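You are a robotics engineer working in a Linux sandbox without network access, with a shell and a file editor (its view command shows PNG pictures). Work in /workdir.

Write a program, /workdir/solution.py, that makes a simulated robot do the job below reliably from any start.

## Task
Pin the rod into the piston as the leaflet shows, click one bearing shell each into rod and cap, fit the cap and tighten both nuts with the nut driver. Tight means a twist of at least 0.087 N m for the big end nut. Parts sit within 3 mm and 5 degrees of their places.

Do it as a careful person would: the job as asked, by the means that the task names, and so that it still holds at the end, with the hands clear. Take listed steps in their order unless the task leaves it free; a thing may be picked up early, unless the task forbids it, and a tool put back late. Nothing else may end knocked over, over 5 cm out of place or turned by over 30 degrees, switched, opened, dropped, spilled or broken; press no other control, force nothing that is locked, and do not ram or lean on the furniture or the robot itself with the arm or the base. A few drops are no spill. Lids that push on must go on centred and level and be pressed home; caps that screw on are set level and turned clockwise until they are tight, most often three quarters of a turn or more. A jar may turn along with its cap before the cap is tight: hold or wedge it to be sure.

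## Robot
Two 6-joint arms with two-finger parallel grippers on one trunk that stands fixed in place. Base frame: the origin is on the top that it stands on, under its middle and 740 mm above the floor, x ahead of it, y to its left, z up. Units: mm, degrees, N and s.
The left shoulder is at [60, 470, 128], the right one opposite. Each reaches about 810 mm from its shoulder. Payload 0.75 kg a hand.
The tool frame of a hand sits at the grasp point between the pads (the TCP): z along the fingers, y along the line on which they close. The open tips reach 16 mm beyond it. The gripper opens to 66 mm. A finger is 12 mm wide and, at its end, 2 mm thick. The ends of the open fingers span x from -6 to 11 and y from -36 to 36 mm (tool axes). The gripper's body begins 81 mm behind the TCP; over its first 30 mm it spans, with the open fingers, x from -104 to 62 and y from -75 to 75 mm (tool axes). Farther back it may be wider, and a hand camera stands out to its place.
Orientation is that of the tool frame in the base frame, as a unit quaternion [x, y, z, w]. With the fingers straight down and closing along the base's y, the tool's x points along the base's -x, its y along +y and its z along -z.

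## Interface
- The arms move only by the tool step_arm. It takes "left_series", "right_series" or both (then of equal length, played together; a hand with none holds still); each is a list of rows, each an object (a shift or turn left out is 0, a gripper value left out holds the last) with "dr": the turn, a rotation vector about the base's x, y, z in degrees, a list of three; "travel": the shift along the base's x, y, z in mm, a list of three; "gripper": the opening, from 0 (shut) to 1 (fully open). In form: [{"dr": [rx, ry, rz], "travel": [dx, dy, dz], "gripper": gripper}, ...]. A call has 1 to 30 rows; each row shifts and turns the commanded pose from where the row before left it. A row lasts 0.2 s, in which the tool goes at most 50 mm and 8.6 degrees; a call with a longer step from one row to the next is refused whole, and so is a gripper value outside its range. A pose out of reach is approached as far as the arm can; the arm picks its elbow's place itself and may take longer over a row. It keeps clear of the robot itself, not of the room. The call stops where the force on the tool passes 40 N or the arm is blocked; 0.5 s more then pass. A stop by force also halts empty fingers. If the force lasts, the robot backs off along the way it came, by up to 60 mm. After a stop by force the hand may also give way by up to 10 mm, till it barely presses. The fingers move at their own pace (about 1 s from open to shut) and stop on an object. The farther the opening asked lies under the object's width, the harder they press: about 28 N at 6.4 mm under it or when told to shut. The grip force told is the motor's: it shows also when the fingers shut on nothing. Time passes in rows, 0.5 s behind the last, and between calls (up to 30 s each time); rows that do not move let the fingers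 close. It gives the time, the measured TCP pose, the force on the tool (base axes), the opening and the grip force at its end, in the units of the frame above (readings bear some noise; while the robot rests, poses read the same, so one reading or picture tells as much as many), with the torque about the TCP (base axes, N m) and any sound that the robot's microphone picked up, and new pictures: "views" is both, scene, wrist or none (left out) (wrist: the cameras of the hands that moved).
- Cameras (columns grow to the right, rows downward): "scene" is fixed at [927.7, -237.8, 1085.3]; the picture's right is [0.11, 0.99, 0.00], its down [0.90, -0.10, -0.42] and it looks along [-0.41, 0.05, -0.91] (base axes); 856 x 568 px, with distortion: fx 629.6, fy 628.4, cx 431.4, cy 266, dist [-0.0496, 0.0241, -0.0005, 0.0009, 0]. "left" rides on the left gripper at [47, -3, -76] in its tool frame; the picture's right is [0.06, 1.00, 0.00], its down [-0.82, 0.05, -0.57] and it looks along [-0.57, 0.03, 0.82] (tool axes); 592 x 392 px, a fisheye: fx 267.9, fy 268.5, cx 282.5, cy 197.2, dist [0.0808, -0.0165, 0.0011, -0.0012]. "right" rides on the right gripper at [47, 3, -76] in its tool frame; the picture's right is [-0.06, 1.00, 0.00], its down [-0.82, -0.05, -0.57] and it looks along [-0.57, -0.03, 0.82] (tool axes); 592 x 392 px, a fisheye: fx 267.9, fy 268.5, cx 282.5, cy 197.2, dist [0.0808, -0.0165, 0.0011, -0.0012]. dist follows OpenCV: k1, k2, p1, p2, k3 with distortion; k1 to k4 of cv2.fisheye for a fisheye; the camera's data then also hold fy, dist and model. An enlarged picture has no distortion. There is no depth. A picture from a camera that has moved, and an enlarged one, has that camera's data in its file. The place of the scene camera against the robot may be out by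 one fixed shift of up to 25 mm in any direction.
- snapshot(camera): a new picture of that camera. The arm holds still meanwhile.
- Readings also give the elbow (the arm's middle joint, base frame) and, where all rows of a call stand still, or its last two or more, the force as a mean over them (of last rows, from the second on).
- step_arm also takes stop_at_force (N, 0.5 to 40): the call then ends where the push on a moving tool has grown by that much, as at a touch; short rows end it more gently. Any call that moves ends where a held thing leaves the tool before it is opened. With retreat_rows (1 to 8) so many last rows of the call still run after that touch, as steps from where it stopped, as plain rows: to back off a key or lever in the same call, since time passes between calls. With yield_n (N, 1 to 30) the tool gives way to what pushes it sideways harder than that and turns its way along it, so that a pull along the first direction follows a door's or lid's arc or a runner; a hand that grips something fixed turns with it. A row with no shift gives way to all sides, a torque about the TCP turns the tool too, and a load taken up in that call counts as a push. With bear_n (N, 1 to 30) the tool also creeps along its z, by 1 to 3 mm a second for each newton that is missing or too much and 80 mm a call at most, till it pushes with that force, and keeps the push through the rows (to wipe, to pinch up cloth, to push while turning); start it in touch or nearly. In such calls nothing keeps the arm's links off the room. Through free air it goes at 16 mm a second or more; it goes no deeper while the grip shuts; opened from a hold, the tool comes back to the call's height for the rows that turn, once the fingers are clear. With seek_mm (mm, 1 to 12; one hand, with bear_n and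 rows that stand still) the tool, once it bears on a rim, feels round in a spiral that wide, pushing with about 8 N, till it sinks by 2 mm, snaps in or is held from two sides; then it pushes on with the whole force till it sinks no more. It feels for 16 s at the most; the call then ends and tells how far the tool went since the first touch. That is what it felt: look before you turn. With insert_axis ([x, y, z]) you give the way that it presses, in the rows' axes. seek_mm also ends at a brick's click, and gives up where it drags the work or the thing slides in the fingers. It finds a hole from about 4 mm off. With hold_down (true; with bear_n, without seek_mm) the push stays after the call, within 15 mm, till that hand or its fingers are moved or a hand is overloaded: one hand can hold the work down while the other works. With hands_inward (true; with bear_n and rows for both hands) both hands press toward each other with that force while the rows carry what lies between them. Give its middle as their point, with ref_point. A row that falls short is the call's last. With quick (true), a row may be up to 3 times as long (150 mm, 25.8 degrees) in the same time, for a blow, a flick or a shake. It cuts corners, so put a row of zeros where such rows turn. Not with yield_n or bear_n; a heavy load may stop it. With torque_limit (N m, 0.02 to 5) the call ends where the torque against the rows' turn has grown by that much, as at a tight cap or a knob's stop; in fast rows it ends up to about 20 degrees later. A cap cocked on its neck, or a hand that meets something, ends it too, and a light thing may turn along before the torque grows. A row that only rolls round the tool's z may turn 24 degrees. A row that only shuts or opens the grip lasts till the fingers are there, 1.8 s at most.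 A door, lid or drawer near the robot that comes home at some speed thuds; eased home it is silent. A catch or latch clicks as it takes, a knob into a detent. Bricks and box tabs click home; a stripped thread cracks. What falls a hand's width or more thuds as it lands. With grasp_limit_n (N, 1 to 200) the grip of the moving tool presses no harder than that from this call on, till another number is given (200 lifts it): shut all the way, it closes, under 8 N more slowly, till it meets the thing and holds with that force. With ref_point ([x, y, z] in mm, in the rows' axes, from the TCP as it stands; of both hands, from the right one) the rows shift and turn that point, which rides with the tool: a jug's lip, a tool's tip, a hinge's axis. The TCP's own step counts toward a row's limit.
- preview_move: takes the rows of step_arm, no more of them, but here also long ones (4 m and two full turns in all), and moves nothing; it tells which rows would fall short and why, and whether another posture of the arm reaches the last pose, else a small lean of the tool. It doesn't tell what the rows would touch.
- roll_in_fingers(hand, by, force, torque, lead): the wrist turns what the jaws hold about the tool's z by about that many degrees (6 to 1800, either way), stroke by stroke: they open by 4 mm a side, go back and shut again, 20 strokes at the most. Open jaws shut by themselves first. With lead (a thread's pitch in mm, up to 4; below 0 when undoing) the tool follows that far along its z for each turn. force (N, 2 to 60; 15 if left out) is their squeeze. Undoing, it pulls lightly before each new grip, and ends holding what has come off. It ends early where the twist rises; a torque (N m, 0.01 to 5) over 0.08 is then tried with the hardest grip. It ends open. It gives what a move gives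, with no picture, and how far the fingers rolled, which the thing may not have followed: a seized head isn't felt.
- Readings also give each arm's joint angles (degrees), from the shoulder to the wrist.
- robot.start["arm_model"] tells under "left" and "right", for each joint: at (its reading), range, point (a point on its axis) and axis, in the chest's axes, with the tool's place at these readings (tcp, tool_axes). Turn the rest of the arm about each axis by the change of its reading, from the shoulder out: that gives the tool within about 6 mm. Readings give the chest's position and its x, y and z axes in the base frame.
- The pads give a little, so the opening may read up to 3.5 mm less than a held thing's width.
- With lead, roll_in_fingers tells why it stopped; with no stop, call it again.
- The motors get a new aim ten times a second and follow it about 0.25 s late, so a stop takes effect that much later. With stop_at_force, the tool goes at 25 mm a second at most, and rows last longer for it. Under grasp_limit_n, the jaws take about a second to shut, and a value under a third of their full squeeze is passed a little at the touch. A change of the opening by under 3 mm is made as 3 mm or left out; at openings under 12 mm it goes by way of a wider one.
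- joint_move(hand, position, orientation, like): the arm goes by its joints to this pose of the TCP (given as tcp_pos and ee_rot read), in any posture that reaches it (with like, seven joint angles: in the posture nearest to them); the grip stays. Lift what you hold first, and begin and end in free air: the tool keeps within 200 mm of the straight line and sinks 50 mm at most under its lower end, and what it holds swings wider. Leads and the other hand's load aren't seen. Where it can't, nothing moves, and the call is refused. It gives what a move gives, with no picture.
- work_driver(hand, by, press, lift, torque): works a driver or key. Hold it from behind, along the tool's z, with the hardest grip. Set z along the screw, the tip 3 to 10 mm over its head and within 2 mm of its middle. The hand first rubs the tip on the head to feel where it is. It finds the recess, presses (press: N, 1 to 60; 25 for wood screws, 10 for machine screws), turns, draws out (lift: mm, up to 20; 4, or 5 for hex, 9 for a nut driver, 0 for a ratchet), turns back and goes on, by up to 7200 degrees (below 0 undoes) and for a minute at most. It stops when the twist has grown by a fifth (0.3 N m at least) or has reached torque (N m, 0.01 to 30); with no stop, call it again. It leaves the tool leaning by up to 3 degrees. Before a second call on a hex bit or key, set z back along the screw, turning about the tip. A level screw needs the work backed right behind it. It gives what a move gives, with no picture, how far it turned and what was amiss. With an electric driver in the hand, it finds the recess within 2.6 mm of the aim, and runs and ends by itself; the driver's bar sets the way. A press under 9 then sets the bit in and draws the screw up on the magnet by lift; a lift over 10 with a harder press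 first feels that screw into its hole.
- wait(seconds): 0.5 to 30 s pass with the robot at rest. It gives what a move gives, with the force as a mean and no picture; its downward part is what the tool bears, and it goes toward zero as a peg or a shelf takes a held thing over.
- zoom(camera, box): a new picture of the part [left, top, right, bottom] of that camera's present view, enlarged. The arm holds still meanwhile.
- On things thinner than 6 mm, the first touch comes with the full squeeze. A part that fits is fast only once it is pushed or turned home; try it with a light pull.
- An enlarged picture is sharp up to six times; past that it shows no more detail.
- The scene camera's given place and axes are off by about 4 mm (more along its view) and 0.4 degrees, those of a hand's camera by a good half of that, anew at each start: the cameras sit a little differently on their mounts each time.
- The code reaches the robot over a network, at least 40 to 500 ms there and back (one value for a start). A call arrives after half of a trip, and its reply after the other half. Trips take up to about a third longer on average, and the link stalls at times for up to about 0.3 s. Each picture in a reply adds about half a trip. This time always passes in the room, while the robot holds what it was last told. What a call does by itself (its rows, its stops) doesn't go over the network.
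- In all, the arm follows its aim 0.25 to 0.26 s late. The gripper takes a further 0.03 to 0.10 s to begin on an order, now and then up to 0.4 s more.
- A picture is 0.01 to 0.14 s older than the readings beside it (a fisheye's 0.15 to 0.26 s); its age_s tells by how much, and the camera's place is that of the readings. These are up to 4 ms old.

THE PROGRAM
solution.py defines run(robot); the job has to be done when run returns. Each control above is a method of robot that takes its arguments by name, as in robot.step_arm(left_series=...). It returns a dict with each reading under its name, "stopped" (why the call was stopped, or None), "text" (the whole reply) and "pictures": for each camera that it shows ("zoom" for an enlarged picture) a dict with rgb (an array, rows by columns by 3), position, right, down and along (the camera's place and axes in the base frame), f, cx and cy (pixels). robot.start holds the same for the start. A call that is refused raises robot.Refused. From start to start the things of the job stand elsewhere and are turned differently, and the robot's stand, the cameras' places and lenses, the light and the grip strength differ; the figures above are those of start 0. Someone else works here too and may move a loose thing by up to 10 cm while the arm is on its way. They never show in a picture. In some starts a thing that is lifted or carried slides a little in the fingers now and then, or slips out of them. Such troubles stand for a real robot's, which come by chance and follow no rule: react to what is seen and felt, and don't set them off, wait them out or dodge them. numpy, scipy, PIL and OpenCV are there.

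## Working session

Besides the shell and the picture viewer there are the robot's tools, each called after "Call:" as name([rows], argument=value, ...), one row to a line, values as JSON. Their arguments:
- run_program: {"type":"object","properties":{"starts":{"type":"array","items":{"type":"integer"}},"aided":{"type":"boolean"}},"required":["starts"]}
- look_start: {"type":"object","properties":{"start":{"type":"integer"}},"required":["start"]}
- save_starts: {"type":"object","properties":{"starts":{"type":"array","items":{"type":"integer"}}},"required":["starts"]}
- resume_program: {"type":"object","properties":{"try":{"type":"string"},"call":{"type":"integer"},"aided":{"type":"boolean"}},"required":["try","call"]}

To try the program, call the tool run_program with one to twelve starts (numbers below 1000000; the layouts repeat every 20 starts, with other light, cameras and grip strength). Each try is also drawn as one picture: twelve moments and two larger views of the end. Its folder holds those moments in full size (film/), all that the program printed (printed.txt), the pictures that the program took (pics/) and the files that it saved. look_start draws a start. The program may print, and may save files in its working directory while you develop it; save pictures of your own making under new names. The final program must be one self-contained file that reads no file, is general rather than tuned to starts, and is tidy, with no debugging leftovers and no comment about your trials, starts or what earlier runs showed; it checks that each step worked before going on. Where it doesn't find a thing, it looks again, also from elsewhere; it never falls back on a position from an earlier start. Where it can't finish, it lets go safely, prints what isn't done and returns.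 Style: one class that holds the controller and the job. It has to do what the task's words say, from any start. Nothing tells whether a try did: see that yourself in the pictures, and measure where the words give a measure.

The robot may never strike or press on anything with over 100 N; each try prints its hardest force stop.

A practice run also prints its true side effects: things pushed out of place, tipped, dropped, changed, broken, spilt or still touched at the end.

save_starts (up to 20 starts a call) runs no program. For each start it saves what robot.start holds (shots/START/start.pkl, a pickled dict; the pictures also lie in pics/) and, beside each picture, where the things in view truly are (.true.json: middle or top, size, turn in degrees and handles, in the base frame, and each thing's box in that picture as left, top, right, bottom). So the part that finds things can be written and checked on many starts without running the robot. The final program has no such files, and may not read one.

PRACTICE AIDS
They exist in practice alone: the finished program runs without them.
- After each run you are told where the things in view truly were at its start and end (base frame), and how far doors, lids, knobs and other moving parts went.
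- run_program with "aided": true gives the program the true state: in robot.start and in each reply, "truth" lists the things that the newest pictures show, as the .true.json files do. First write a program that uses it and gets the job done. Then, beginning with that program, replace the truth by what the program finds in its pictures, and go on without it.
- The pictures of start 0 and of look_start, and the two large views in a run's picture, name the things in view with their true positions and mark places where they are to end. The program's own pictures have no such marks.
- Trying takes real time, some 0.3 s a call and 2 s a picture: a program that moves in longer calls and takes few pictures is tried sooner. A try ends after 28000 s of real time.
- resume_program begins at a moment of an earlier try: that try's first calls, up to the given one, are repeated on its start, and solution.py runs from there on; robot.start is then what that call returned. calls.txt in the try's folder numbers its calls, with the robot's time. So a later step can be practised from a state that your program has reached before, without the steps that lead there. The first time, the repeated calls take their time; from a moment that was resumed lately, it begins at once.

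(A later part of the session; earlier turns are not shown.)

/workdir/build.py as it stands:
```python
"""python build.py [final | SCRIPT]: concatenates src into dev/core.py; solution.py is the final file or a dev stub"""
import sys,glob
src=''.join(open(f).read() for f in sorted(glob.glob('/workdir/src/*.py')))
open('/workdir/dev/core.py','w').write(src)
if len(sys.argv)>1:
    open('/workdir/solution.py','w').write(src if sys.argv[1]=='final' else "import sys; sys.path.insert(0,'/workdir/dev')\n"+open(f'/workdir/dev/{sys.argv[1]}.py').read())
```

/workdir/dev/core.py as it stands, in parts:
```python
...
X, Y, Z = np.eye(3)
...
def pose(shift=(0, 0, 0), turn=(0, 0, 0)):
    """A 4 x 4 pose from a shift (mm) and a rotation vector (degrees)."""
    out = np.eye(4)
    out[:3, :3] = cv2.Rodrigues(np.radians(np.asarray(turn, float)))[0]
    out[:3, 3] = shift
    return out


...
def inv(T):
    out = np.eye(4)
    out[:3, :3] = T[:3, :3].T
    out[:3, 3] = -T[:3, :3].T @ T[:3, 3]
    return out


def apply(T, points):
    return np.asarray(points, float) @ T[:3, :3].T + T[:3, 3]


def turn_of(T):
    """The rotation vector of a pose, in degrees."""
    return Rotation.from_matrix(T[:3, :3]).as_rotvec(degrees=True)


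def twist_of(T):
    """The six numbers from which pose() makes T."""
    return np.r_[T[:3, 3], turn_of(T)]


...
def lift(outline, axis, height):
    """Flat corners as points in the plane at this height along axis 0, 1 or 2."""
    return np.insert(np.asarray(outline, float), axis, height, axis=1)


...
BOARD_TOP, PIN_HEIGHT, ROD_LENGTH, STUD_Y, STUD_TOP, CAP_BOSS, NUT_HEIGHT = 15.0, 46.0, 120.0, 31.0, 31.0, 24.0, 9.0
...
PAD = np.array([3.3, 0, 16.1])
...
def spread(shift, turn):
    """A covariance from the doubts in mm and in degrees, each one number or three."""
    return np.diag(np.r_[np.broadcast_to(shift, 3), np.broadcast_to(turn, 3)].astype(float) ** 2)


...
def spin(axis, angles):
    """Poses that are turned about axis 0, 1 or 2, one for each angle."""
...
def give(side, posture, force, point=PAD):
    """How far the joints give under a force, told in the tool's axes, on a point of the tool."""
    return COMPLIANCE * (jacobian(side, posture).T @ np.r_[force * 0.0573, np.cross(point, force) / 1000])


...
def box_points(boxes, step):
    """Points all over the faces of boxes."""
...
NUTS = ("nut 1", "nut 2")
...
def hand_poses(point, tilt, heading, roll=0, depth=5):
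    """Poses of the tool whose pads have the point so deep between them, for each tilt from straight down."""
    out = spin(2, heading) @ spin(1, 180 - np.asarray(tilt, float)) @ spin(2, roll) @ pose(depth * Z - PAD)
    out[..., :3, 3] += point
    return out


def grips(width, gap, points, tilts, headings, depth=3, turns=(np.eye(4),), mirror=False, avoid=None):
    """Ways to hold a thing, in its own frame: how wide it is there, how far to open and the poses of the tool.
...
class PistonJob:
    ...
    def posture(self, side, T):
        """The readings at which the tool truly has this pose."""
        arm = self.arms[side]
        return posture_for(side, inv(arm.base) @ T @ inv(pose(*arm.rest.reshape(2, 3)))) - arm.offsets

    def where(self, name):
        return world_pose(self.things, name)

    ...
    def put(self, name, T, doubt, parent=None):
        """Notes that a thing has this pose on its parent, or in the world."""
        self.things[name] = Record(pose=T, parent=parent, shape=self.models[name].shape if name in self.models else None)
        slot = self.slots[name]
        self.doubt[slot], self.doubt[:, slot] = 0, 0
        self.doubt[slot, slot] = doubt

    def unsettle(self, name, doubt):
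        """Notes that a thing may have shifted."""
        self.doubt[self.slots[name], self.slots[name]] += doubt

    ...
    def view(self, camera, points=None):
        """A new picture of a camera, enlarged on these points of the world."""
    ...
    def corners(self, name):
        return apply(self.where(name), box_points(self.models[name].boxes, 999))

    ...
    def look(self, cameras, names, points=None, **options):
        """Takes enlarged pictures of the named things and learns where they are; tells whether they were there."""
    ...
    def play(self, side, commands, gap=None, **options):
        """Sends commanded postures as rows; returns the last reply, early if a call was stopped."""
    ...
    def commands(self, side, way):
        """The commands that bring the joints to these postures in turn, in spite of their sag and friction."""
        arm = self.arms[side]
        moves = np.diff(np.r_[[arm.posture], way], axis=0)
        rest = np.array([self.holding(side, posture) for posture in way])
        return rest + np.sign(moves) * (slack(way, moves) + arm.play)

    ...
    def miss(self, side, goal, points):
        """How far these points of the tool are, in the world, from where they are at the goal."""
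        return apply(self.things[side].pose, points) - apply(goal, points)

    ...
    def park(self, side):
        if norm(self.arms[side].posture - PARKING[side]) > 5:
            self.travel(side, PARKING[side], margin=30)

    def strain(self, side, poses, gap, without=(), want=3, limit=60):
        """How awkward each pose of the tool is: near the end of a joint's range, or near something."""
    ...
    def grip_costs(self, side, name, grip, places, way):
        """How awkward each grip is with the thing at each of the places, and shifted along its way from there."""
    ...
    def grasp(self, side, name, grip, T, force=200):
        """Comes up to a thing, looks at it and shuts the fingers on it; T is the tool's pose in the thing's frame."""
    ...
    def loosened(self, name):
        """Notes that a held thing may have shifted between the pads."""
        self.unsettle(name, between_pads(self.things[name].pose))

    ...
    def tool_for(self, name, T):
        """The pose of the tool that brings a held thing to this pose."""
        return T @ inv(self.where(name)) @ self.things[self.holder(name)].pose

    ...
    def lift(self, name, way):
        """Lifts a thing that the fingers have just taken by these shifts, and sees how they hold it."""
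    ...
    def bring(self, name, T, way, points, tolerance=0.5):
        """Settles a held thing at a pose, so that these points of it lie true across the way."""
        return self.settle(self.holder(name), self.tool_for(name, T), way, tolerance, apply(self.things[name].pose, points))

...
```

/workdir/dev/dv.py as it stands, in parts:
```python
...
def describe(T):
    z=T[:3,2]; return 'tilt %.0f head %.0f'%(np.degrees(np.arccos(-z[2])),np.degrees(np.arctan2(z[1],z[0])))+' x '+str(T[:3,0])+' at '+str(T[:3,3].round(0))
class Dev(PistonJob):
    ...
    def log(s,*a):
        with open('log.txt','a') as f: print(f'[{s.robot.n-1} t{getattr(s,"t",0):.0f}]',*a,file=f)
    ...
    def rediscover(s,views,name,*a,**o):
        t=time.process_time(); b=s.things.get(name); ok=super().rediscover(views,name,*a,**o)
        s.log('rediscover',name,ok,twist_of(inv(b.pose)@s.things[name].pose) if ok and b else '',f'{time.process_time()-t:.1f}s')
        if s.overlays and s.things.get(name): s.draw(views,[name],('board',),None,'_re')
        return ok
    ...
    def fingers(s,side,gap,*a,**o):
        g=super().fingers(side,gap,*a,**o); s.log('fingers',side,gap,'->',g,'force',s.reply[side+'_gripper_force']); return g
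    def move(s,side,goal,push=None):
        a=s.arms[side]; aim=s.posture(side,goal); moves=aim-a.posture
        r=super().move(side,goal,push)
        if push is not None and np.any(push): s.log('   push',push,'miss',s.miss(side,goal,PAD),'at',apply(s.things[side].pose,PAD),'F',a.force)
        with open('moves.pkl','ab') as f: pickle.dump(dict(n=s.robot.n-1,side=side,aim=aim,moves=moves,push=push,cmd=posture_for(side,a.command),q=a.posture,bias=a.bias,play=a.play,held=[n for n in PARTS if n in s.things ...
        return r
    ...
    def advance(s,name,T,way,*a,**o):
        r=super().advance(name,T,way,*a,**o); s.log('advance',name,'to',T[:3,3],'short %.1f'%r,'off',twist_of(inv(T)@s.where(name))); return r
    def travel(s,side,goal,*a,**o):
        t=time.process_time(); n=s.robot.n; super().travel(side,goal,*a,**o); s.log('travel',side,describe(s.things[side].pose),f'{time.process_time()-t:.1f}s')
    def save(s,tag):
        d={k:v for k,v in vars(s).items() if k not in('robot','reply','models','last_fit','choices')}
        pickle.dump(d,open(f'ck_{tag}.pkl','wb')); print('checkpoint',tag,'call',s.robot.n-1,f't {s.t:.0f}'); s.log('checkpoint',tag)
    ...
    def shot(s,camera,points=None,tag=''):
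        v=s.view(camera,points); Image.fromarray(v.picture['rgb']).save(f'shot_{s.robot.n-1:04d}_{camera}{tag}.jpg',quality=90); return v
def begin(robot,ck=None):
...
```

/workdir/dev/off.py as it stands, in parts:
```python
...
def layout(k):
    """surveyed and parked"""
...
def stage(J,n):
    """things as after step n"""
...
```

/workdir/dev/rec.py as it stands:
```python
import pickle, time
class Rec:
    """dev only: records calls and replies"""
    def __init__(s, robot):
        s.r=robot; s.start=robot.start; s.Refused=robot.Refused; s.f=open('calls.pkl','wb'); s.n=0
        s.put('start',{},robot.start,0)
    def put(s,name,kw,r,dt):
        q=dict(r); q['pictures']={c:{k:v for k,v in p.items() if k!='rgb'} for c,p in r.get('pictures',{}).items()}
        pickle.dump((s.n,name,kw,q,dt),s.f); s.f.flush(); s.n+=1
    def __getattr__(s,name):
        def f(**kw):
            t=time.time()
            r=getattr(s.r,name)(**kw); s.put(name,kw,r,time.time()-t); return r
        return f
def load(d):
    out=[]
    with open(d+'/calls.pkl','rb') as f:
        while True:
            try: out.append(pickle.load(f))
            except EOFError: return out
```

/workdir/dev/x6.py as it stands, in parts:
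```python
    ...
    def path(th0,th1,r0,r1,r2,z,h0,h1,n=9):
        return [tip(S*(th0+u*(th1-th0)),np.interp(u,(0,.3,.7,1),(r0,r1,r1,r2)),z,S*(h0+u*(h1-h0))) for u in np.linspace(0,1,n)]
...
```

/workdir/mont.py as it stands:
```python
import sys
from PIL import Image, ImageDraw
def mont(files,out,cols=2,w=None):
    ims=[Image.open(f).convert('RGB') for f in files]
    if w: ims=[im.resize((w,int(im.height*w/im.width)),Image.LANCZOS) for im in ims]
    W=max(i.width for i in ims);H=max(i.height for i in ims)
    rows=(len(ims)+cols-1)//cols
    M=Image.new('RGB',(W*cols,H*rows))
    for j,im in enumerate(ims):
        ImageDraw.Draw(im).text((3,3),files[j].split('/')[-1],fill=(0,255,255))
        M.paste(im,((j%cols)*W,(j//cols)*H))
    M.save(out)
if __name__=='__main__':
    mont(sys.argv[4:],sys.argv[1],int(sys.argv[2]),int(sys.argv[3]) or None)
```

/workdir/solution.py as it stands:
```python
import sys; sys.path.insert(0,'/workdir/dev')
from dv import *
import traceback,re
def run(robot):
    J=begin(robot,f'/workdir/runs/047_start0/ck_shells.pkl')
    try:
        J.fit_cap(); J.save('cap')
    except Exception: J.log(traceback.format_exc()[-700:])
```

View /workdir/pics/m.png

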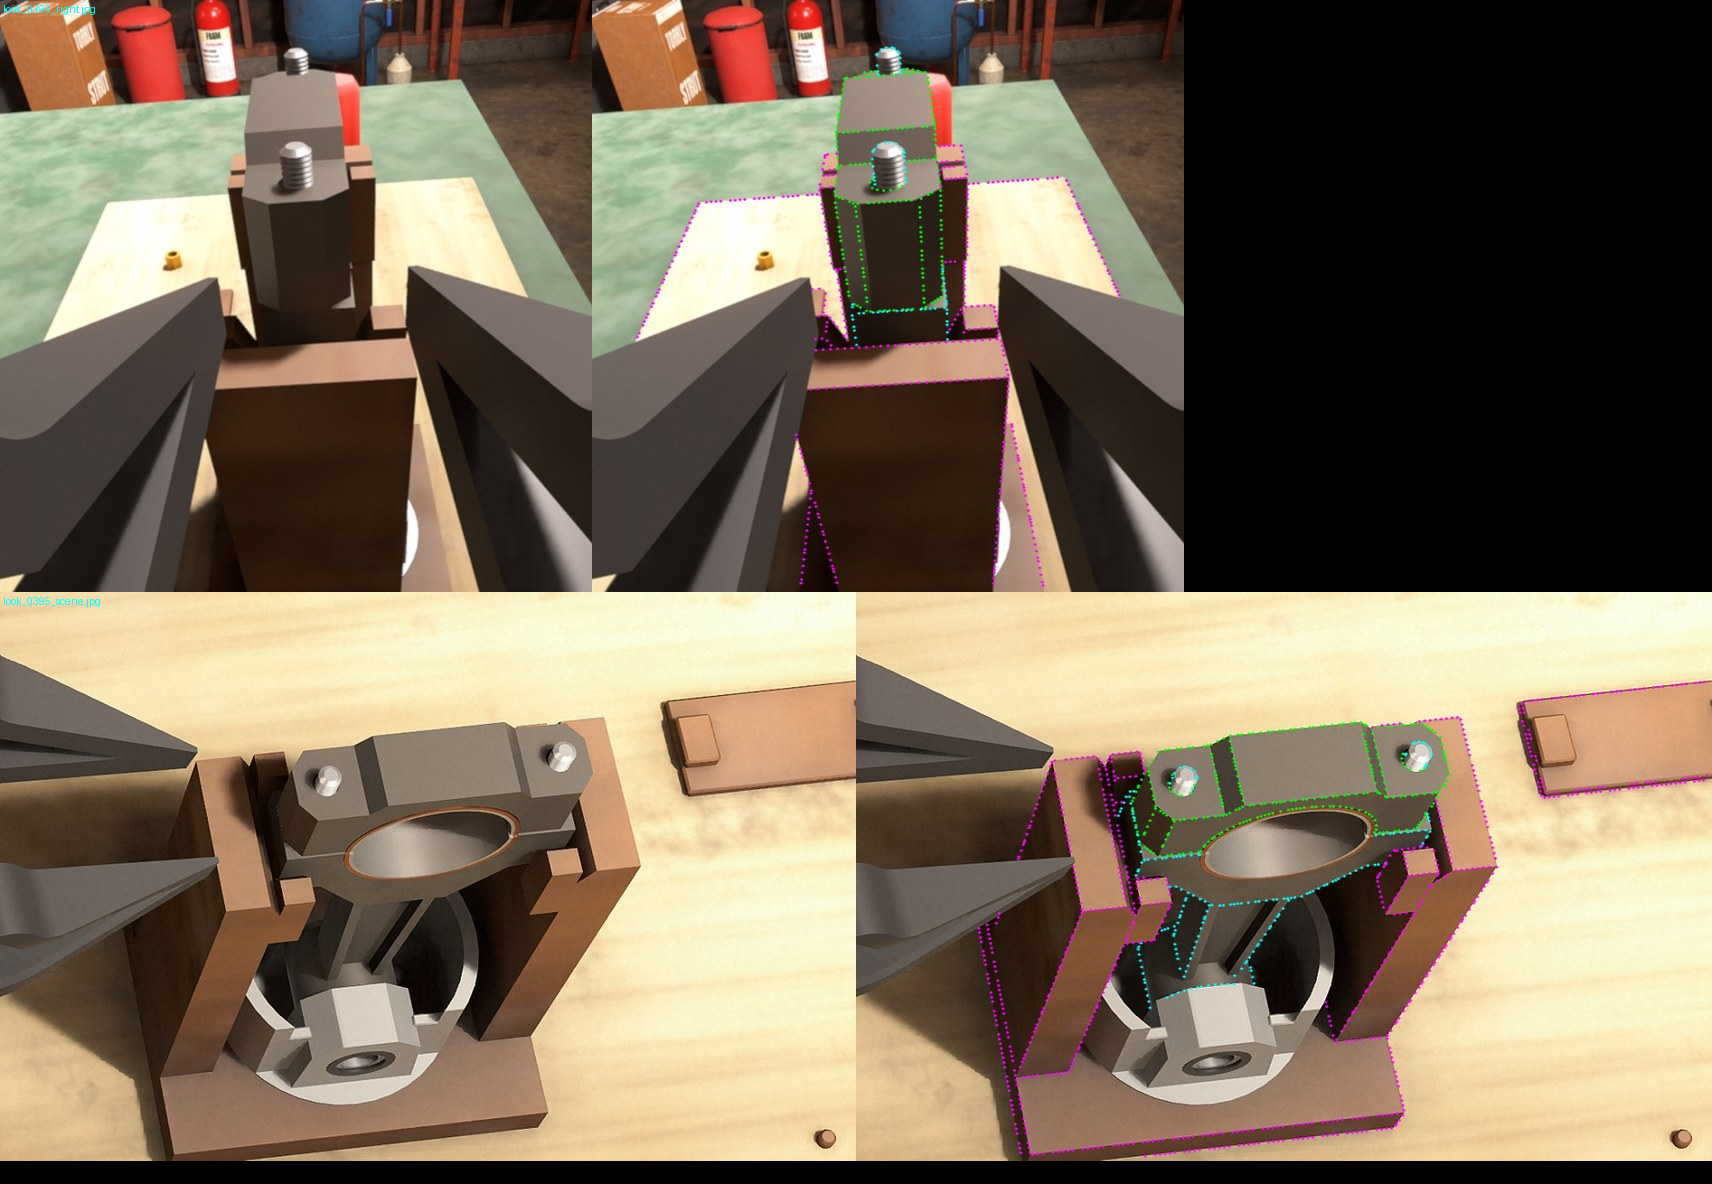

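```bash
cd /workdir; cat > /tmp/d14.py <<'E'
import sys,json; sys.path.insert(0,'/workdir/dev')
from off import *
def nuts(k):
    T=json.load(open(f'/workdir/shots/{k}/pics/000_scene.true.json'))
    T=T if isinstance(T,list) else T['things']
    return [t for t in T if t['name']=='big end nut']
if __name__=='__main__':
  print(nuts(0))
  for k in (0,3,5,7,9,10,11,13,16):
    J=stage(layout(k),6)
    for y in (31,-31):
      for side in SIDES:
        out=[]
        for t in (40,45,50,60,70,80):
          for roll in (180,0):
            H=np.arange(-180,180,5.)
            P=hand_poses((0,y,197),t,H,roll,2); c=J.strain(side,P,16,['rod','cap'])
            ok=H[c<4]
            if len(ok)>3: out.append(f'{t}{"u" if roll else "d"}:{ok.min():.0f}..{ok.max():.0f}'+('' if len(ok)==np.ptp(ok)/5+1 else '*'))
        print(k,y,side[0],' '.join(out))
E
python /tmp/d14.py
```

```text
[{'name': 'big end nut', 'centre': [395.0, 108.0, 20.0], 'size': [10.0, 12.0, 9.0], 'yaw': 117.0, 'tilt': 0, 'foot_top_z': [15.0, 24.0], 'box': [573, 223, 580, 230]}, {'name': 'big end nut', 'centre': [457.0, 264.0, 20.0], 'size': [10.0, 12.0, 9.0], 'yaw': -54.0, 'tilt': 0, 'foot_top_z': [15.0, 24.0], 'box': [659, 243, 667, 250]}]
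0 31 l 40u:-80..0* 40d:-75..0 45u:-85..5* 45d:-85..5 50u:-90..10* 50d:-90..10 60u:-95..15* 60d:-95..15 70u:-100..20* 70d:-100..20* 80u:-100..15* 80d:-100..15*
0 31 r 60u:40..75* 60d:40..70 70d:35..80*
0 -31 l 45u:-70..-20* 45d:-65..-20 50u:-75..-10* 50d:-75..-10 60u:-85..0* 60d:-85..0 70u:-90..0* 70d:-90..0* 80u:-95..0* 80d:-60..0*
0 -31 r 45u:25..70* 45d:25..65 50u:20..80* 50d:20..75 60u:10..85* 60d:10..85 70u:5..90* 70d:10..90* 80u:10..95* 80d:10..95*
3 31 l 40u:-80..0* 40d:-75..0 45u:-85..5* 45d:-85..5 50u:-90..10* 50d:-90..10 60u:-95..10* 60d:-95..10 70u:-100..10* 70d:-100..10* 80u:-100..-5* 80d:-100..0*
3 31 r 60u:20..75* 60d:25..70 70u:15..35 70d:15..80* 80u:10..35 80d:10..60*
3 -31 l 45u:-70..-20* 45d:-65..-20 50u:-75..-15* 50d:-75..-15 60u:-85..-10* 60d:-85..-10 70u:-90..-10* 70d:-90..-10* 80u:-95..-20* 80d:-60..-20*
3 -31 r 45u:15..70* 45d:20..65 50u:10..80* 50d:10..75 60u:0..85* 60d:0..85 70u:-5..90* 70d:-5..90* 80u:-5..95* 80d:-5..95*
5 31 l 40u:-90..-5* 40d:-85..-5 45u:-95..0* 45d:-90..0 50u:-95..0* 50d:-95..0 60u:-105..0* 60d:-100..0 70u:-105..0* 70d:-105..0* 80u:-110..0* 80d:-110..0*
5 31 r 40u:15..80* 40d:20..75 45u:5..90* 45d:10..85 50u:0..95* 50d:5..90 60u:-5..100* 60d:-5..100 70u:-5..105* 70d:-5..105* 80u:0..105* 80d:0..60*
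5 -31 l 45u:-75..-25* 45d:-70..-30 50u:-80..-20* 50d:-80..-20 60u:-90..-20* 60d:-90..-20 70u:-95..-15* 70d:-95..-20* 80u:-100..-20* 80d:-60..-20*
5 -31 r 40u:-10..100* 40d:-10..95 45u:-15..100* 45d:-15..100 50u:-20..105* 50d:-15..105 60u:-20..110* 60d:-20..110* 70u:-25..110* 70d:-25..110* 80u:-20..115* 80d:-20..115*
7 31 l 40u:-80..-5* 40d:-75..-5 45u:-85..0* 45d:-85..-5 50u:-90..5* 50d:-90..0 60u:-95..5* 60d:-95..5 70u:-100..5* 70d:-100..5* 80u:-100..5* 80d:-100..5*
7 31 r 60u:20..75* 60d:25..70 70u:10..35 70d:15..80* 80u:10..35 80d:10..60*
7 -31 l 45u:-70..-30* 45d:-65..-30 50u:-75..-20* 50d:-75..-25 60u:-85..-15* 60d:-85..-15 70u:-90..-10* 70d:-90..-10* 80u:-95..-10* 80d:-60..-10*
7 -31 r 45u:15..70* 45d:20..65 50u:10..80* 50d:10..75 60u:0..85* 60d:0..85 70u:-5..90* 70d:-5..90* 80u:-5..95* 80d:-5..95*
9 31 l 40u:-60..-25* 40d:-55..-30 45u:-75..-10* 45d:-70..-15 50u:-80..-5* 50d:-80..-10 60u:-90..5* 60d:-85..0 70u:-95..10* 70d:-95..5* 80u:-95..10* 80d:-95..10*
9 31 r 45u:30..65* 45d:35..60 50u:20..75* 50d:20..70 60u:15..85* 60d:15..85 70u:15..90* 70d:15..90* 80u:15..95* 80d:15..60*
9 -31 l 60u:-75..-15* 60d:-75..-20 70u:-85..-10* 70d:-80..-10* 80u:-90..-5* 80d:-60..-5*
9 -31 r 40u:5..75* 40d:10..75 45u:0..85* 45d:0..80 50u:-5..90* 50d:-5..85 60u:-5..95* 60d:-5..95 70u:-5..100* 70d:-5..100* 80u:-5..100* 80d:-5..100*
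10 31 l 50u:-65..-25* 50d:-60..-35 60u:-80..-15* 60d:-75..-15 70u:-85..-5* 70d:-85..-5* 80u:-90..-5* 80d:-90..-5*
10 31 r 40u:15..75* 40d:20..70 45u:10..80* 45d:10..80 50u:5..85* 50d:5..85 60u:0..95* 60d:0..90 70u:0..95* 70d:0..95* 80u:5..100* 80d:5..60*
10 -31 l 70u:-70..-25* 70d:-70..-30 80u:-80..-25* 80d:-60..-25*
10 -31 r 40u:-10..90* 40d:-5..85 45u:-10..95* 45d:-10..90 50u:-15..95* 50d:-15..95 60u:-15..100* 60d:-15..100* 70u:-15..105* 70d:-15..105* 80u:-15..105* 80d:-15..105*
11 31 l 40u:-65..-30* 40d:-60..-40 45u:-80..-20* 45d:-75..-20 50u:-85..-10* 50d:-85..-15 60u:-95..-5* 60d:-95..-5 70u:-100..0* 70d:-100..0* 80u:-100..5* 80d:-100..5*
11 31 r 40u:-5..95* 40d:-5..95 45u:-10..100* 45d:-5..100 50u:-10..105* 50d:-5..100 60u:-10..105* 60d:-10..105* 70u:-10..110* 70d:-5..110* 80u:-5..110* 80d:-5..60*
11 -31 l 60u:-80..-25* 60d:-75..-30 70u:-85..-15* 70d:-85..-20* 80u:-90..-10* 80d:-40..-15
11 -31 r 40u:-30..110* 40d:-25..105 45u:-30..110* 45d:-30..110 50u:-30..110* 50d:-30..110 60u:-25..115* 60d:-25..115* 70u:-25..115* 70d:-25..115* 80u:-20..120* 80d:-20..120*
13 31 l 40u:-80..0* 40d:-75..0 45u:-85..5* 45d:-85..5 50u:-90..10* 50d:-90..5 60u:-95..5* 60d:-95..5 70u:-100..5* 70d:-100..5* 80u:-100..5* 80d:-100..5*
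13 31 r 60u:20..75* 60d:25..70 70u:15..35 70d:15..80* 80u:10..35 80d:10..60*
13 -31 l 45u:-70..-20* 45d:-65..-20 50u:-75..-15* 50d:-75..-15 60u:-85..-10* 60d:-85..-15 70u:-90..-10* 70d:-90..-10* 80u:-95..-10* 80d:-60..-10*
13 -31 r 45u:15..70* 45d:20..65 50u:10..80* 50d:10..75 60u:0..85* 60d:0..85 70u:-5..90* 70d:-5..90* 80u:-5..95* 80d:-5..95*
16 31 l 40u:-180..175* 40d:-180..175* 45u:-180..175* 45d:-180..175* 50u:-180..175* 50d:-180..175* 60u:-180..175* 60d:-180..175* 70u:-180..175* 70d:-180..175* 80u:-180..175* 80d:-180..175*
16 31 r 40u:-60..85* 40d:-60..85 45u:-60..90* 45d:-60..85 50u:-60..90* 50d:-60..90 60u:-60..90* 60d:-60..90* 70u:-55..45* 70d:-55..85* 80u:-50..45* 80d:-50..60*
16 -31 l 40u:-160..-45* 40d:-160..-45 45u:-165..-40* 45d:-160..-40 50u:-165..-35* 50d:-165..-40 60u:-170..-35* 60d:-170..-35* 70u:-170..-30* 70d:-170..-30* 80u:-175..-30* 80d:-175..-30*
16 -31 r 40u:-70..85* 40d:-70..85 45u:-70..85* 45d:-70..85 50u:-70..85* 50d:-70..85 60u:-70..85* 60d:-70..85* 70u:-70..30* 70d:-70..85* 80u:-70..25* 80d:-60..80*
```

```bash
cd /workdir; cat > dev/x3.py <<'E'
from dv import *
import traceback,re
def run(robot):
    J=begin(robot,f'/workdir/runs/048_start0/ck_cap.pkl')
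    try:
        J.park('right')
        for n in NUTS:
            P=J.where(n); v=J.view('scene',apply(P,box_points(np.array([(-20,20,-20,20,0,9)]),99)))
            J.rediscover([v],n,[P@spin(2,a) for a in (-20,0,20)],lambda T:spread((2,2,0.1),(0.1,0.1,10)))
            J.log(n,twist_of(J.where(n)))
        J.shot('scene',J.corners('driver'))
        flats=grips(10,18,[(0,0,7)],range(36,52,2),[90],2,turns=spin(2,range(0,360,60)))
        seats=pose((0,STUD_Y,STUD_TOP))@spin(2,range(0,60,5))
        stud=J.where('rod')@pose((0,STUD_Y,STUD_TOP))
        placing=J.grip_costs('left','nut 1',flats,[stud@spin(2,0)],[])
        taking=J.grip_costs('left','nut 1',flats,[J.where('nut 1')],[20*Z])[0]
        tilt=np.degrees(np.arccos(-flats.poses[:,2,2])); cost=taking+(48-tilt).clip(0)*0.5+100*(flats.poses[:,2,0]>0)
        k=cost.argmin(); J.log(cost[k],describe(J.where('nut 1')@flats.poses[k]))
        J.grasp('left','nut 1',flats,flats.poses[k]); J.lift('nut 1',[20*Z])
        z=flats.poses[k][:3,2]; yaw=-5-np.degrees(np.arctan2(z[1],z[0]))
        def above(h): return J.where('rod')@pose((0,STUD_Y,STUD_TOP+h),yaw*Z)
        J.travel('left',J.tool_for('nut 1',above(14)))
        J.look(['left','scene'],['nut 1','cap','rod'])
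        J.move('left',J.tool_for('nut 1',above(7)))
        J.look(['left'],['nut 1','cap'])
        J.bring('nut 1',above(2),-Z,[(0,0,0)],0.4)
        J.look(['left','scene'],['nut 1','cap']); J.log('off',twist_of(inv(above(0))@J.where('nut 1')))
        J.save('over')
    except Exception: J.log(traceback.format_exc()[-700:])
E
python build.py x3
```

```text
(no output)
```

Call:
resume_program(try="048_start0", call=395)

```text
start 0: the program ran to its end; ended at 683 s after 36 calls; force stops 0; side effects: pr nut1 is still touched; picture: runs/049_start0/film.png
truly, at the start (base frame, mm): forged piston rod middle [485.0, -130.0, 100.0], turned 90.0 degrees; wrist pin middle [615.0, -120.0, 35.0], turned 90.0 degrees; big end cap middle [485.0, 190.0, 34.0], turned 90.0 degrees; bearing shell middle [615.0, -240.0, 35.0], turned 90.0 degrees; bearing shell middle [515.0, -240.0, 35.0], turned 90.0 degrees; big end nut middle [395.0, 108.0, 20.0], turned 117.0 degrees; big end nut middle [457.0, 264.0, 20.0], turned -54.0 degrees; mailer leaflet middle [233.0, -860.0, 173.0], turned 90.0 degrees; piston leaflet middle [243.0, -34.0, 133.0], turned 90.0 degrees; stubby nut driver middle [575.0, 310.0, 64.0], turned 90.0 degrees; piston parts board middle [535.0, 30.0, 81.0], turned 90.0 degrees; slipper piston middle [555.0, 30.0, 41.0], turned 90.0 degrees; cylinder head leaflet middle [27.0, -860.0, 173.0], turned 90.0 degrees
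truly, at the end (base frame, mm): forged piston rod middle [556.0, 31.0, 113.0], turned 90.0 degrees; wrist pin middle [556.0, 30.0, 46.0], turned 90.0 degrees; big end cap middle [556.0, 32.0, 180.0], turned 90.0 degrees; bearing shell middle [556.0, 32.0, 177.0], turned 90.0 degrees; bearing shell middle [556.0, 31.0, 154.0], turned 90.0 degrees; big end nut middle [395.0, 108.0, 20.0], turned 117.0 degrees; big end nut middle [556.0, 62.0, 202.0], turned 25.0 degrees; slipper piston middle [556.0, 30.0, 41.0], turned -90.0 degrees; piston parts board middle [535.0, 30.0, 81.0], turned 90.0 degrees; stubby nut driver middle [575.0, 310.0, 64.0], turned 90.0 degrees; piston leaflet middle [243.0, -34.0, 133.0], turned 90.0 degrees
checkpoint over call 431 t 681
```

```bash
cd /workdir; cut -c1-200 runs/049_start0/log.txt; cd runs/049_start0; ls *.jpg
```

```text
[396 t637] travel right tilt 8 head 31 x [-0.88 -0.45 -0.13] at [-251. -389.  335.] 0.1s
[397 t637] rediscover nut 1 False  0.1s
[397 t637] nut 1 [-100.5  236.    15.     0.     0.     0. ]
[398 t637] rediscover nut 2 True [ 2.03 -0.45 -0.    0.    0.   -5.94] 0.2s
[398 t637] nut 2 [-159.97   78.05   15.      0.      0.     -5.94]
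[399 t637] 2.7146003804360372 tilt 48 head -90 x [ 0.    0.67 -0.74] at [-100.  244.   34.]
[400 t644] travel left tilt 48 head -91 x [-0.    0.67 -0.75] at [-101.  273.   60.] 0.0s
[401 t644] look left ok nut 1:0.95/164 board:0.64/78 0.1s
[401 t644]       nut 1 [ 3.61 -2.45  0.07 -0.02 -0.01  6.47]
[401 t644]       left [ 0.85  0.51  0.45 -0.2   0.19 -0.11]
[403 t646] look left ok nut 1:0.94/179 board:0.48/51 0.1s
[407 t652] settle left 0.46 in 4
[409 t654] settle left 0.65 in 1
[410 t655] fingers left 0 -> 9.0 force 27.7
[414 t659] look left ok nut 1:0.91/149 board:0.59/71 0.1s
[415 t666] travel left tilt 48 head -5 x [-0.67  0.05 -0.74] at [ -6.  32. 229.] 0.1s
[417 t666] look left scene ok cap:0.83/691 rod:0.86/410 nut 1:0.87/153 board:0.89/993 0.3s
[417 t666]       left [-0.22 -0.61  0.24 -0.06  0.08  0.15]
[419 t669] look left ok cap:0.77/331 nut 1:0.91/87 board:0.77/159 0.1s
[429 t681] settle left 0.36 in 10
[431 t681] look left scene ok cap:0.84/664 nut 1:0.95/158 board:0.86/927 0.1s
[431 t681] off [ 0.    0.01  1.29  0.   -0.1  -0.21]
[431 t681] checkpoint over
look_0397_scene_re.jpg
look_0398_scene_re.jpg
look_0401_left.jpg
look_0403_left.jpg
look_0414_left.jpg
look_0417_left.jpg
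look_0417_scene.jpg
look_0419_left.jpg
look_0431_left.jpg
look_0431_scene.jpg
shot_0399_scene.jpg
```

```bash
cd /workdir; R=runs/049_start0; python mont.py pics/m.png 2 900 $R/look_0397_scene_re.jpg $R/shot_0399_scene.jpg $R/look_0403_left.jpg $R/look_0414_left.jpg $R/look_0431_left.jpg $R/look_0431_scene.jpg
```

```text
(no output)
```

View /workdir/pics/m.png

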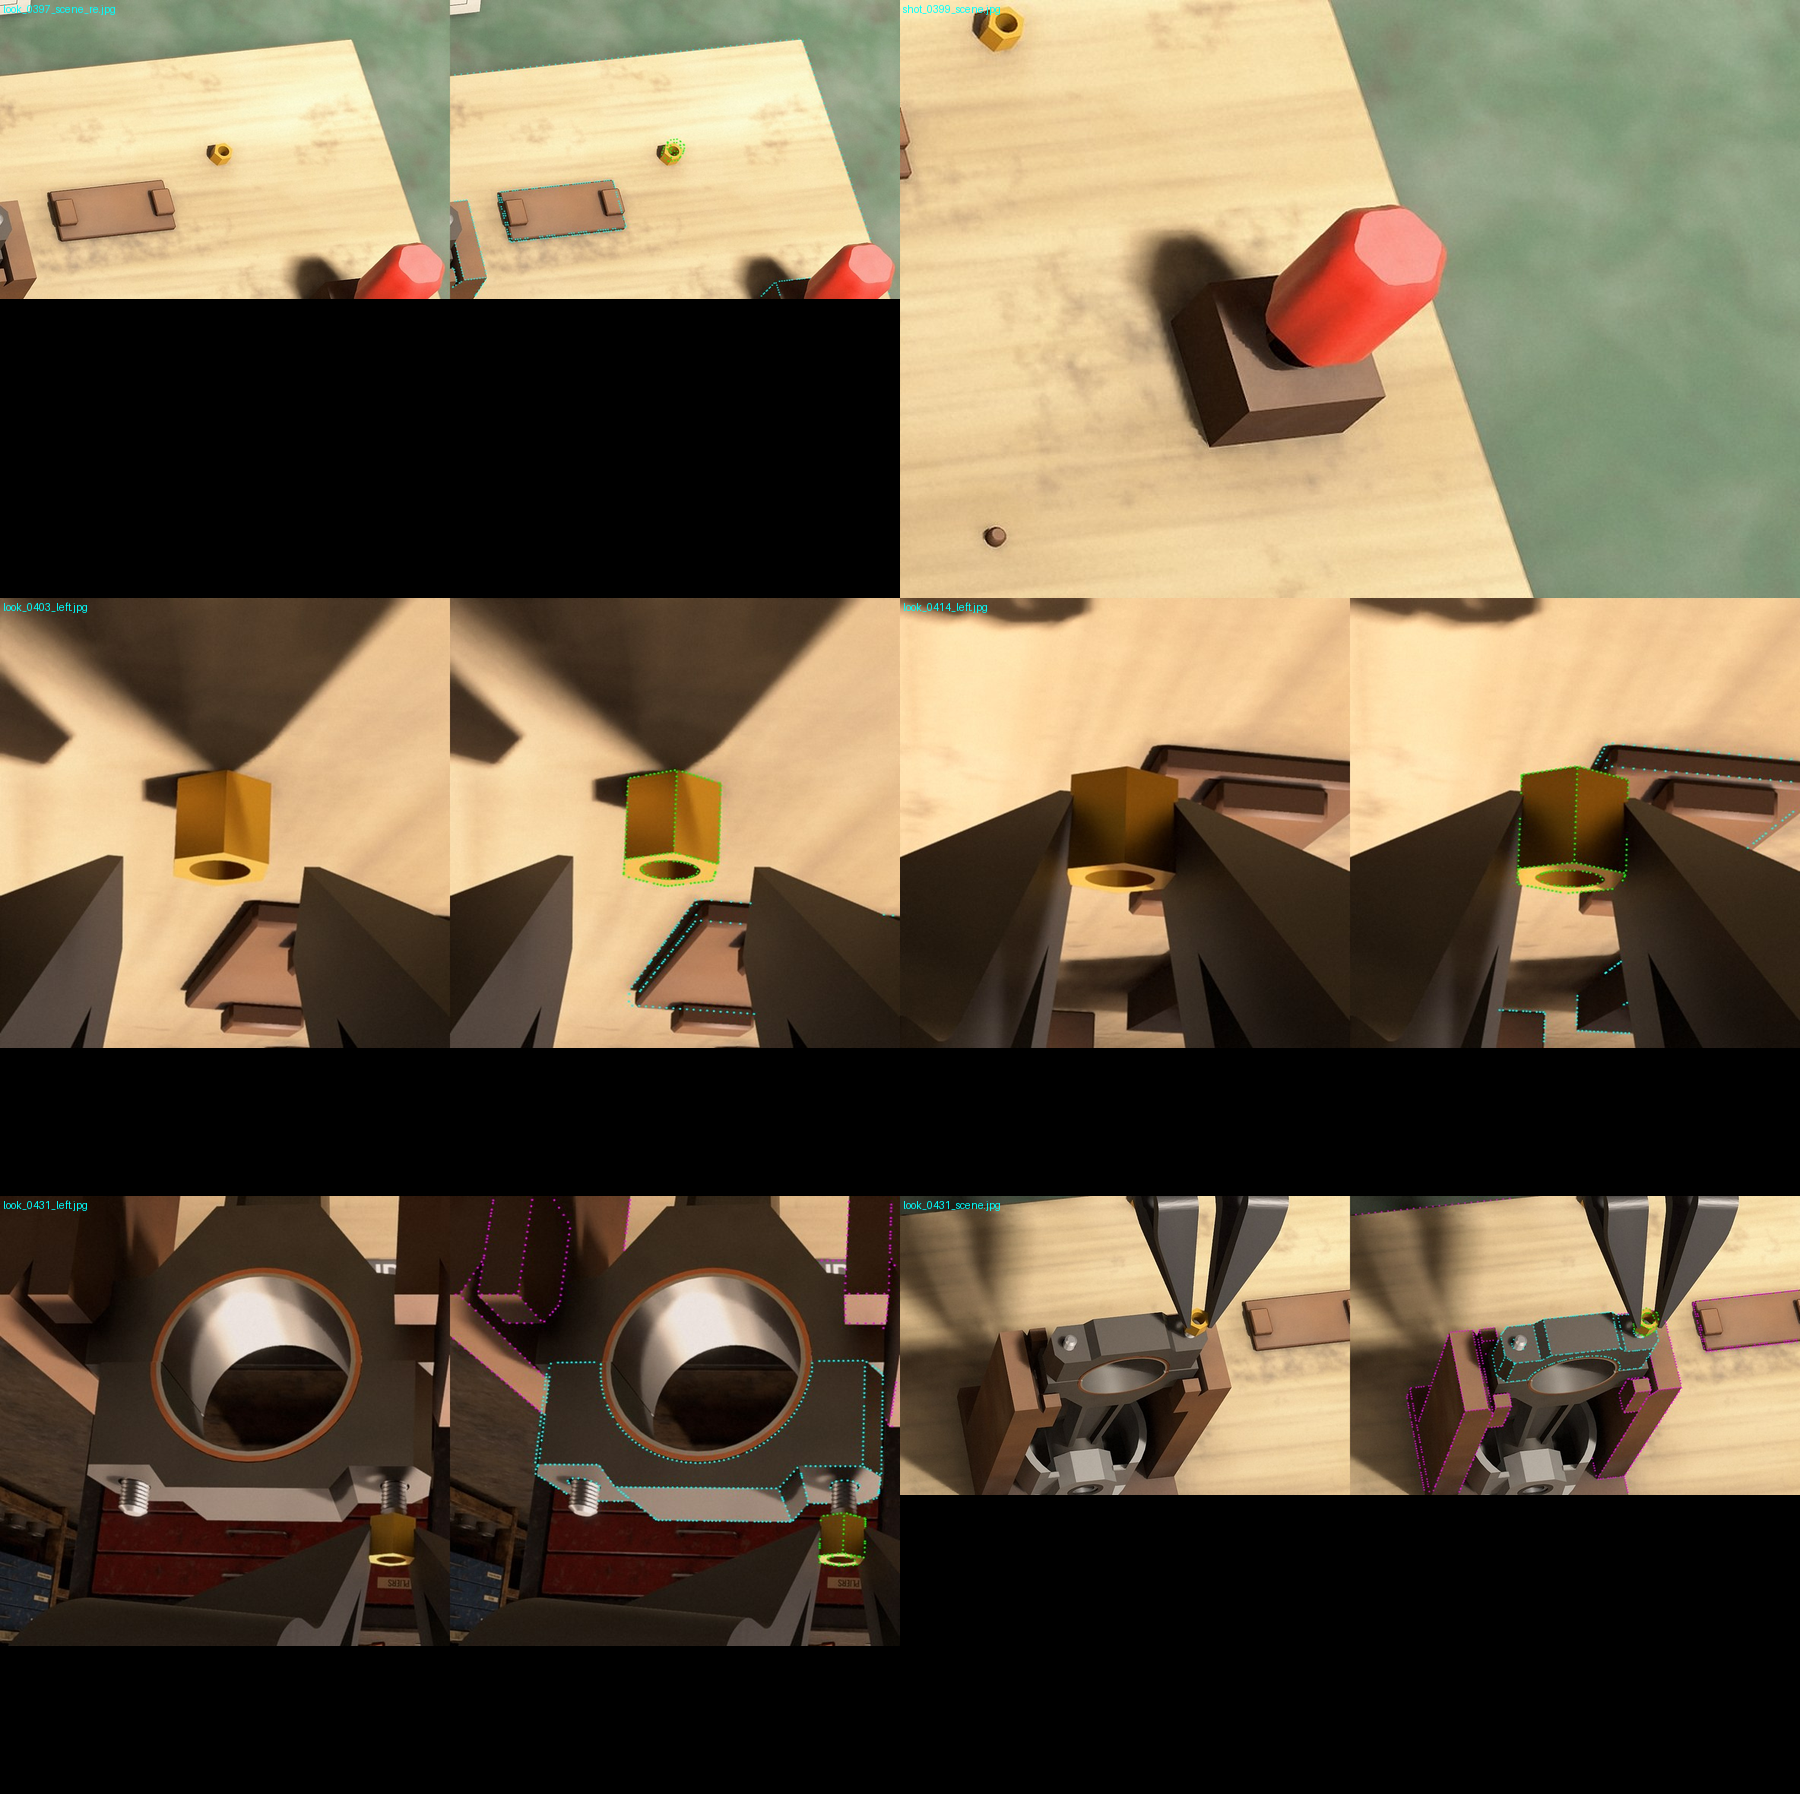

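```bash
cd /workdir; cat > dev/x3.py <<'E'
from dv import *
import traceback,re
def run(robot):
    J=begin(robot,f'/workdir/runs/049_start0/ck_over.pkl'); S='left'; N='nut 1'
    def stud(): return J.where('rod')@pose((0,STUD_Y,STUD_TOP))
    def see(tag):
        J.unsettle('rod',spread((0.4,0.4,0.05),0.2))
        J.look([S],[N,'cap'],apply(stud(),box_points(np.array([(-14,14,-18,14,-14,12)]),99)))
        J.log(tag,twist_of(inv(stud())@J.where(N)),'rod',J.where('rod')[:3,3],'F',J.arms[S].force,J.reply[S+'_moment'],'gap',J.arms[S].gap)
    def orbit(start,angle,sink=0,push=0,step=5):
        n=int(abs(angle)/step)+1; C=stud()
        P=np.array([C@pose(-sink*s*Z,angle*s*Z)@inv(C)@start for s in np.linspace(0,1,n+1)[1:]])
        way=J.posture(S,P); cmd=J.commands(S,way)+[give(S,q,-push*Z@T[:3,:3]) for q,T in zip(way,P)]
        J.play(S,cmd); J.log('orbit',angle,'miss',J.miss(S,P[-1],PAD)); return P[-1]
    try:
        J.loosened(N); see('start')
        yaw=turn_of(inv(stud())@J.where(N))[2]
        at=lambda h: stud()@pose(h*Z,yaw*Z)
        J.bring(N,at(1.5),-Z,[(0,0,0)],0.4)
        J.advance(N,at(-1.5),-Z); J.loosened(N); see('down 1.5')
        J.advance(N,at(-3),-Z); J.loosened(N); see('down 3')
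        h=(inv(stud())@J.where(N))[2,3]
        A=J.tool_for(N,at(h-0.3))
        B=orbit(A,-75,0.2,1); J.loosened(N); see('turned')
        J.put(N,inv(J.where('rod'))@J.where(N),spread(0.5,3),'rod')
        J.fingers(S,18); see('open')
        for k in range(2):
            A=orbit(B,60); J.move(S,A); J.unsettle(N,spread(0.1,1)); see('back')
            J.fingers(S,0,10)
            B=orbit(A,-60,0.17)
            J.things[N].pose=J.things[N].pose@spin(2,-60); J.unsettle(N,spread(0.4,4)); see('turned')
            J.fingers(S,18)
        J.save('started')
    except Exception: J.log(traceback.format_exc()[-700:])
E
python build.py x3
```

```text
(no output)
```

Call:
resume_program(try="049_start0", call=431)

```text
start 0: the program ran to its end; ended at 726 s after 28 calls; force stops 0; side effects: none; picture: runs/050_start0/film.png
truly, at the start (base frame, mm): forged piston rod middle [485.0, -130.0, 100.0], turned 90.0 degrees; wrist pin middle [615.0, -120.0, 35.0], turned 90.0 degrees; big end cap middle [485.0, 190.0, 34.0], turned 90.0 degrees; bearing shell middle [615.0, -240.0, 35.0], turned 90.0 degrees; bearing shell middle [515.0, -240.0, 35.0], turned 90.0 degrees; big end nut middle [395.0, 108.0, 20.0], turned 117.0 degrees; big end nut middle [457.0, 264.0, 20.0], turned -54.0 degrees; mailer leaflet middle [233.0, -860.0, 173.0], turned 90.0 degrees; piston leaflet middle [243.0, -34.0, 133.0], turned 90.0 degrees; stubby nut driver middle [575.0, 310.0, 64.0], turned 90.0 degrees; piston parts board middle [535.0, 30.0, 81.0], turned 90.0 degrees; slipper piston middle [555.0, 30.0, 41.0], turned 90.0 degrees; cylinder head leaflet middle [27.0, -860.0, 173.0], turned 90.0 degrees
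truly, at the end (base frame, mm): forged piston rod middle [556.0, 31.0, 113.0], turned 90.0 degrees; big end cap middle [555.0, 32.0, 180.0], turned 90.0 degrees; bearing shell middle [555.0, 32.0, 177.0], turned 90.0 degrees; bearing shell middle [556.0, 31.0, 154.0], turned 90.0 degrees; big end nut middle [395.0, 108.0, 20.0], turned 117.0 degrees; big end nut middle [556.0, 63.0, 199.0], turned -170.0 degrees; slipper piston middle [556.0, 30.0, 41.0], turned -90.0 degrees; piston parts board middle [535.0, 30.0, 81.0], turned 90.0 degrees; stubby nut driver middle [575.0, 310.0, 64.0], turned 90.0 degrees; piston leaflet middle [243.0, -34.0, 133.0], turned 90.0 degrees
checkpoint started call 459 t 726
```

```bash
cd /workdir; cut -c1-200 runs/050_start0/log.txt; cd runs/050_start0; ls *.jpg
```

```text
[433 t684] look left ok nut 1:0.89/149 board:0.44/7 cap:0.81/143 0.1s
[433 t684]       rod [-0.63  0.02 -0.05 -0.13  0.02 -0.03]
[433 t684] start [-0.6  -0.42  2.06  0.19 -0.15 84.69] rod [  0.59   1.1  165.14] F [ 3.2 -3.7 -2.1] [-0.15, -0.09, -0.12] gap 9.2
[437 t690] settle left 0.22 in 4
[438 t691] advance nut 1 to [  0.64  32.45 194.26] short 0.8 off [-0.31  0.46  0.81  0.08 -0.04 -0.13]
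[439 t691] look left ok nut 1:0.88/150 board:1.00/17 cap:0.89/158 0.1s
[439 t691] down 1.5 [-0.64  0.04 -0.82 -0.29 -0.32 84.46] rod [  0.61   0.98 165.16] F [ 10.6 -14.7   4.2] [0.12, 0.27, 0.13] gap 9.2
[440 t692] advance nut 1 to [  0.69  32.22 192.89] short 2.1 off [ 0.17  0.09  2.12 -0.19  0.13  0.  ]
[441 t692] look left ok nut 1:0.88/150 board:1.00/15 cap:0.86/155 0.1s
[441 t692] down 3 [-0.6   0.05 -0.83 -0.31 -0.2  84.76] rod [  0.94   1.17 165.17] F [-10.4  12.1  -3.1] [-0.07, -0.19, -0.16] gap 9.2
[442 t697] orbit -75 miss [-0.04 -0.67  0.96]
[443 t697] look left ok nut 1:0.91/159 board:0.89/79 cap:0.76/181 0.1s
[443 t697] turned [-0.09  0.15 -1.12 -0.55 -0.16  9.87] rod [  1.15   0.63 165.19] F [-13.4   6.3  -2.1] [-0.03, -0.22, 0.12] gap 9.2
[444 t699] fingers left 18 -> 18.2 force 0.1
[445 t699] look left ok nut 1:0.97/169 board:0.96/81 cap:0.75/165 0.1s
[445 t699] open [-0.1   0.15 -1.12 -0.6  -0.21  9.91] rod [  0.72   0.78 165.19] F [ 1.  -0.4  2.1] [0.23, 0.18, -0.15] gap 18.2
[446 t704] orbit 60 miss [-1.02 -1.87 -0.47]
[448 t705] look left ok nut 1:0.97/184 board:1.00/24 cap:0.79/155 0.1s
[448 t705]       rod [-0.4   0.81 -0.   -0.25 -0.05  0.02]
[448 t705] back [-0.15 -0.01 -1.19 -0.44 -0.55 10.02] rod [  0.32   1.6  165.18] F [  9.9 -10.7   1.2] [0.09, -0.02, 0.04] gap 18.2
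[449 t707] fingers left 0 -> 9.6 force 16.0
[450 t711] orbit -60 miss [ 0.1  -0.48 -0.93]
[451 t711] look left ok nut 1:0.93/175 board:0.93/77 cap:0.76/167 0.1s
[451 t711] turned [ -0.12   0.11  -1.3   -0.49  -0.63 -50.33] rod [ -0.06   1.64 165.19] F [-13.    5.7   0. ] [0.07, -0.24, 0.11] gap 9.6
[452 t713] fingers left 18 -> 18.4 force 0.2
[453 t716] orbit 60 miss [ 1.31 -1.25  0.77]
[455 t718] look left ok nut 1:0.97/181 board:0.97/29 cap:0.78/155 0.1s
[455 t718] back [ -0.14   0.01  -1.37  -0.15  -0.62 -50.25] rod [  0.14   1.65 165.18] F [ 10.9 -12.1   2.3] [0.1, 0.21, 0.12] gap 18.4
[456 t720] fingers left 0 -> 9.4 force 16.2
[457 t724] orbit -60 miss [ 0.72  0.13 -0.29]
[458 t724] look left ok nut 1:0.95/160 board:0.90/81 cap:0.75/171 0.1s
[458 t724] turned [  -0.1     0.14   -1.45   -0.3    -0.77 -110.67] rod [  0.71   1.33 165.18] F [-12.7   7.8  -0.9] [0.03, -0.27, 0.2] gap 9.4
[459 t726] fingers left 18 -> 18.4 force 0.0
[459 t726] checkpoint started
look_0433_left.jpg
look_0439_left.jpg
look_0441_left.jpg
look_0443_left.jpg
look_0445_left.jpg
look_0448_left.jpg
look_0451_left.jpg
look_0455_left.jpg
look_0458_left.jpg
```

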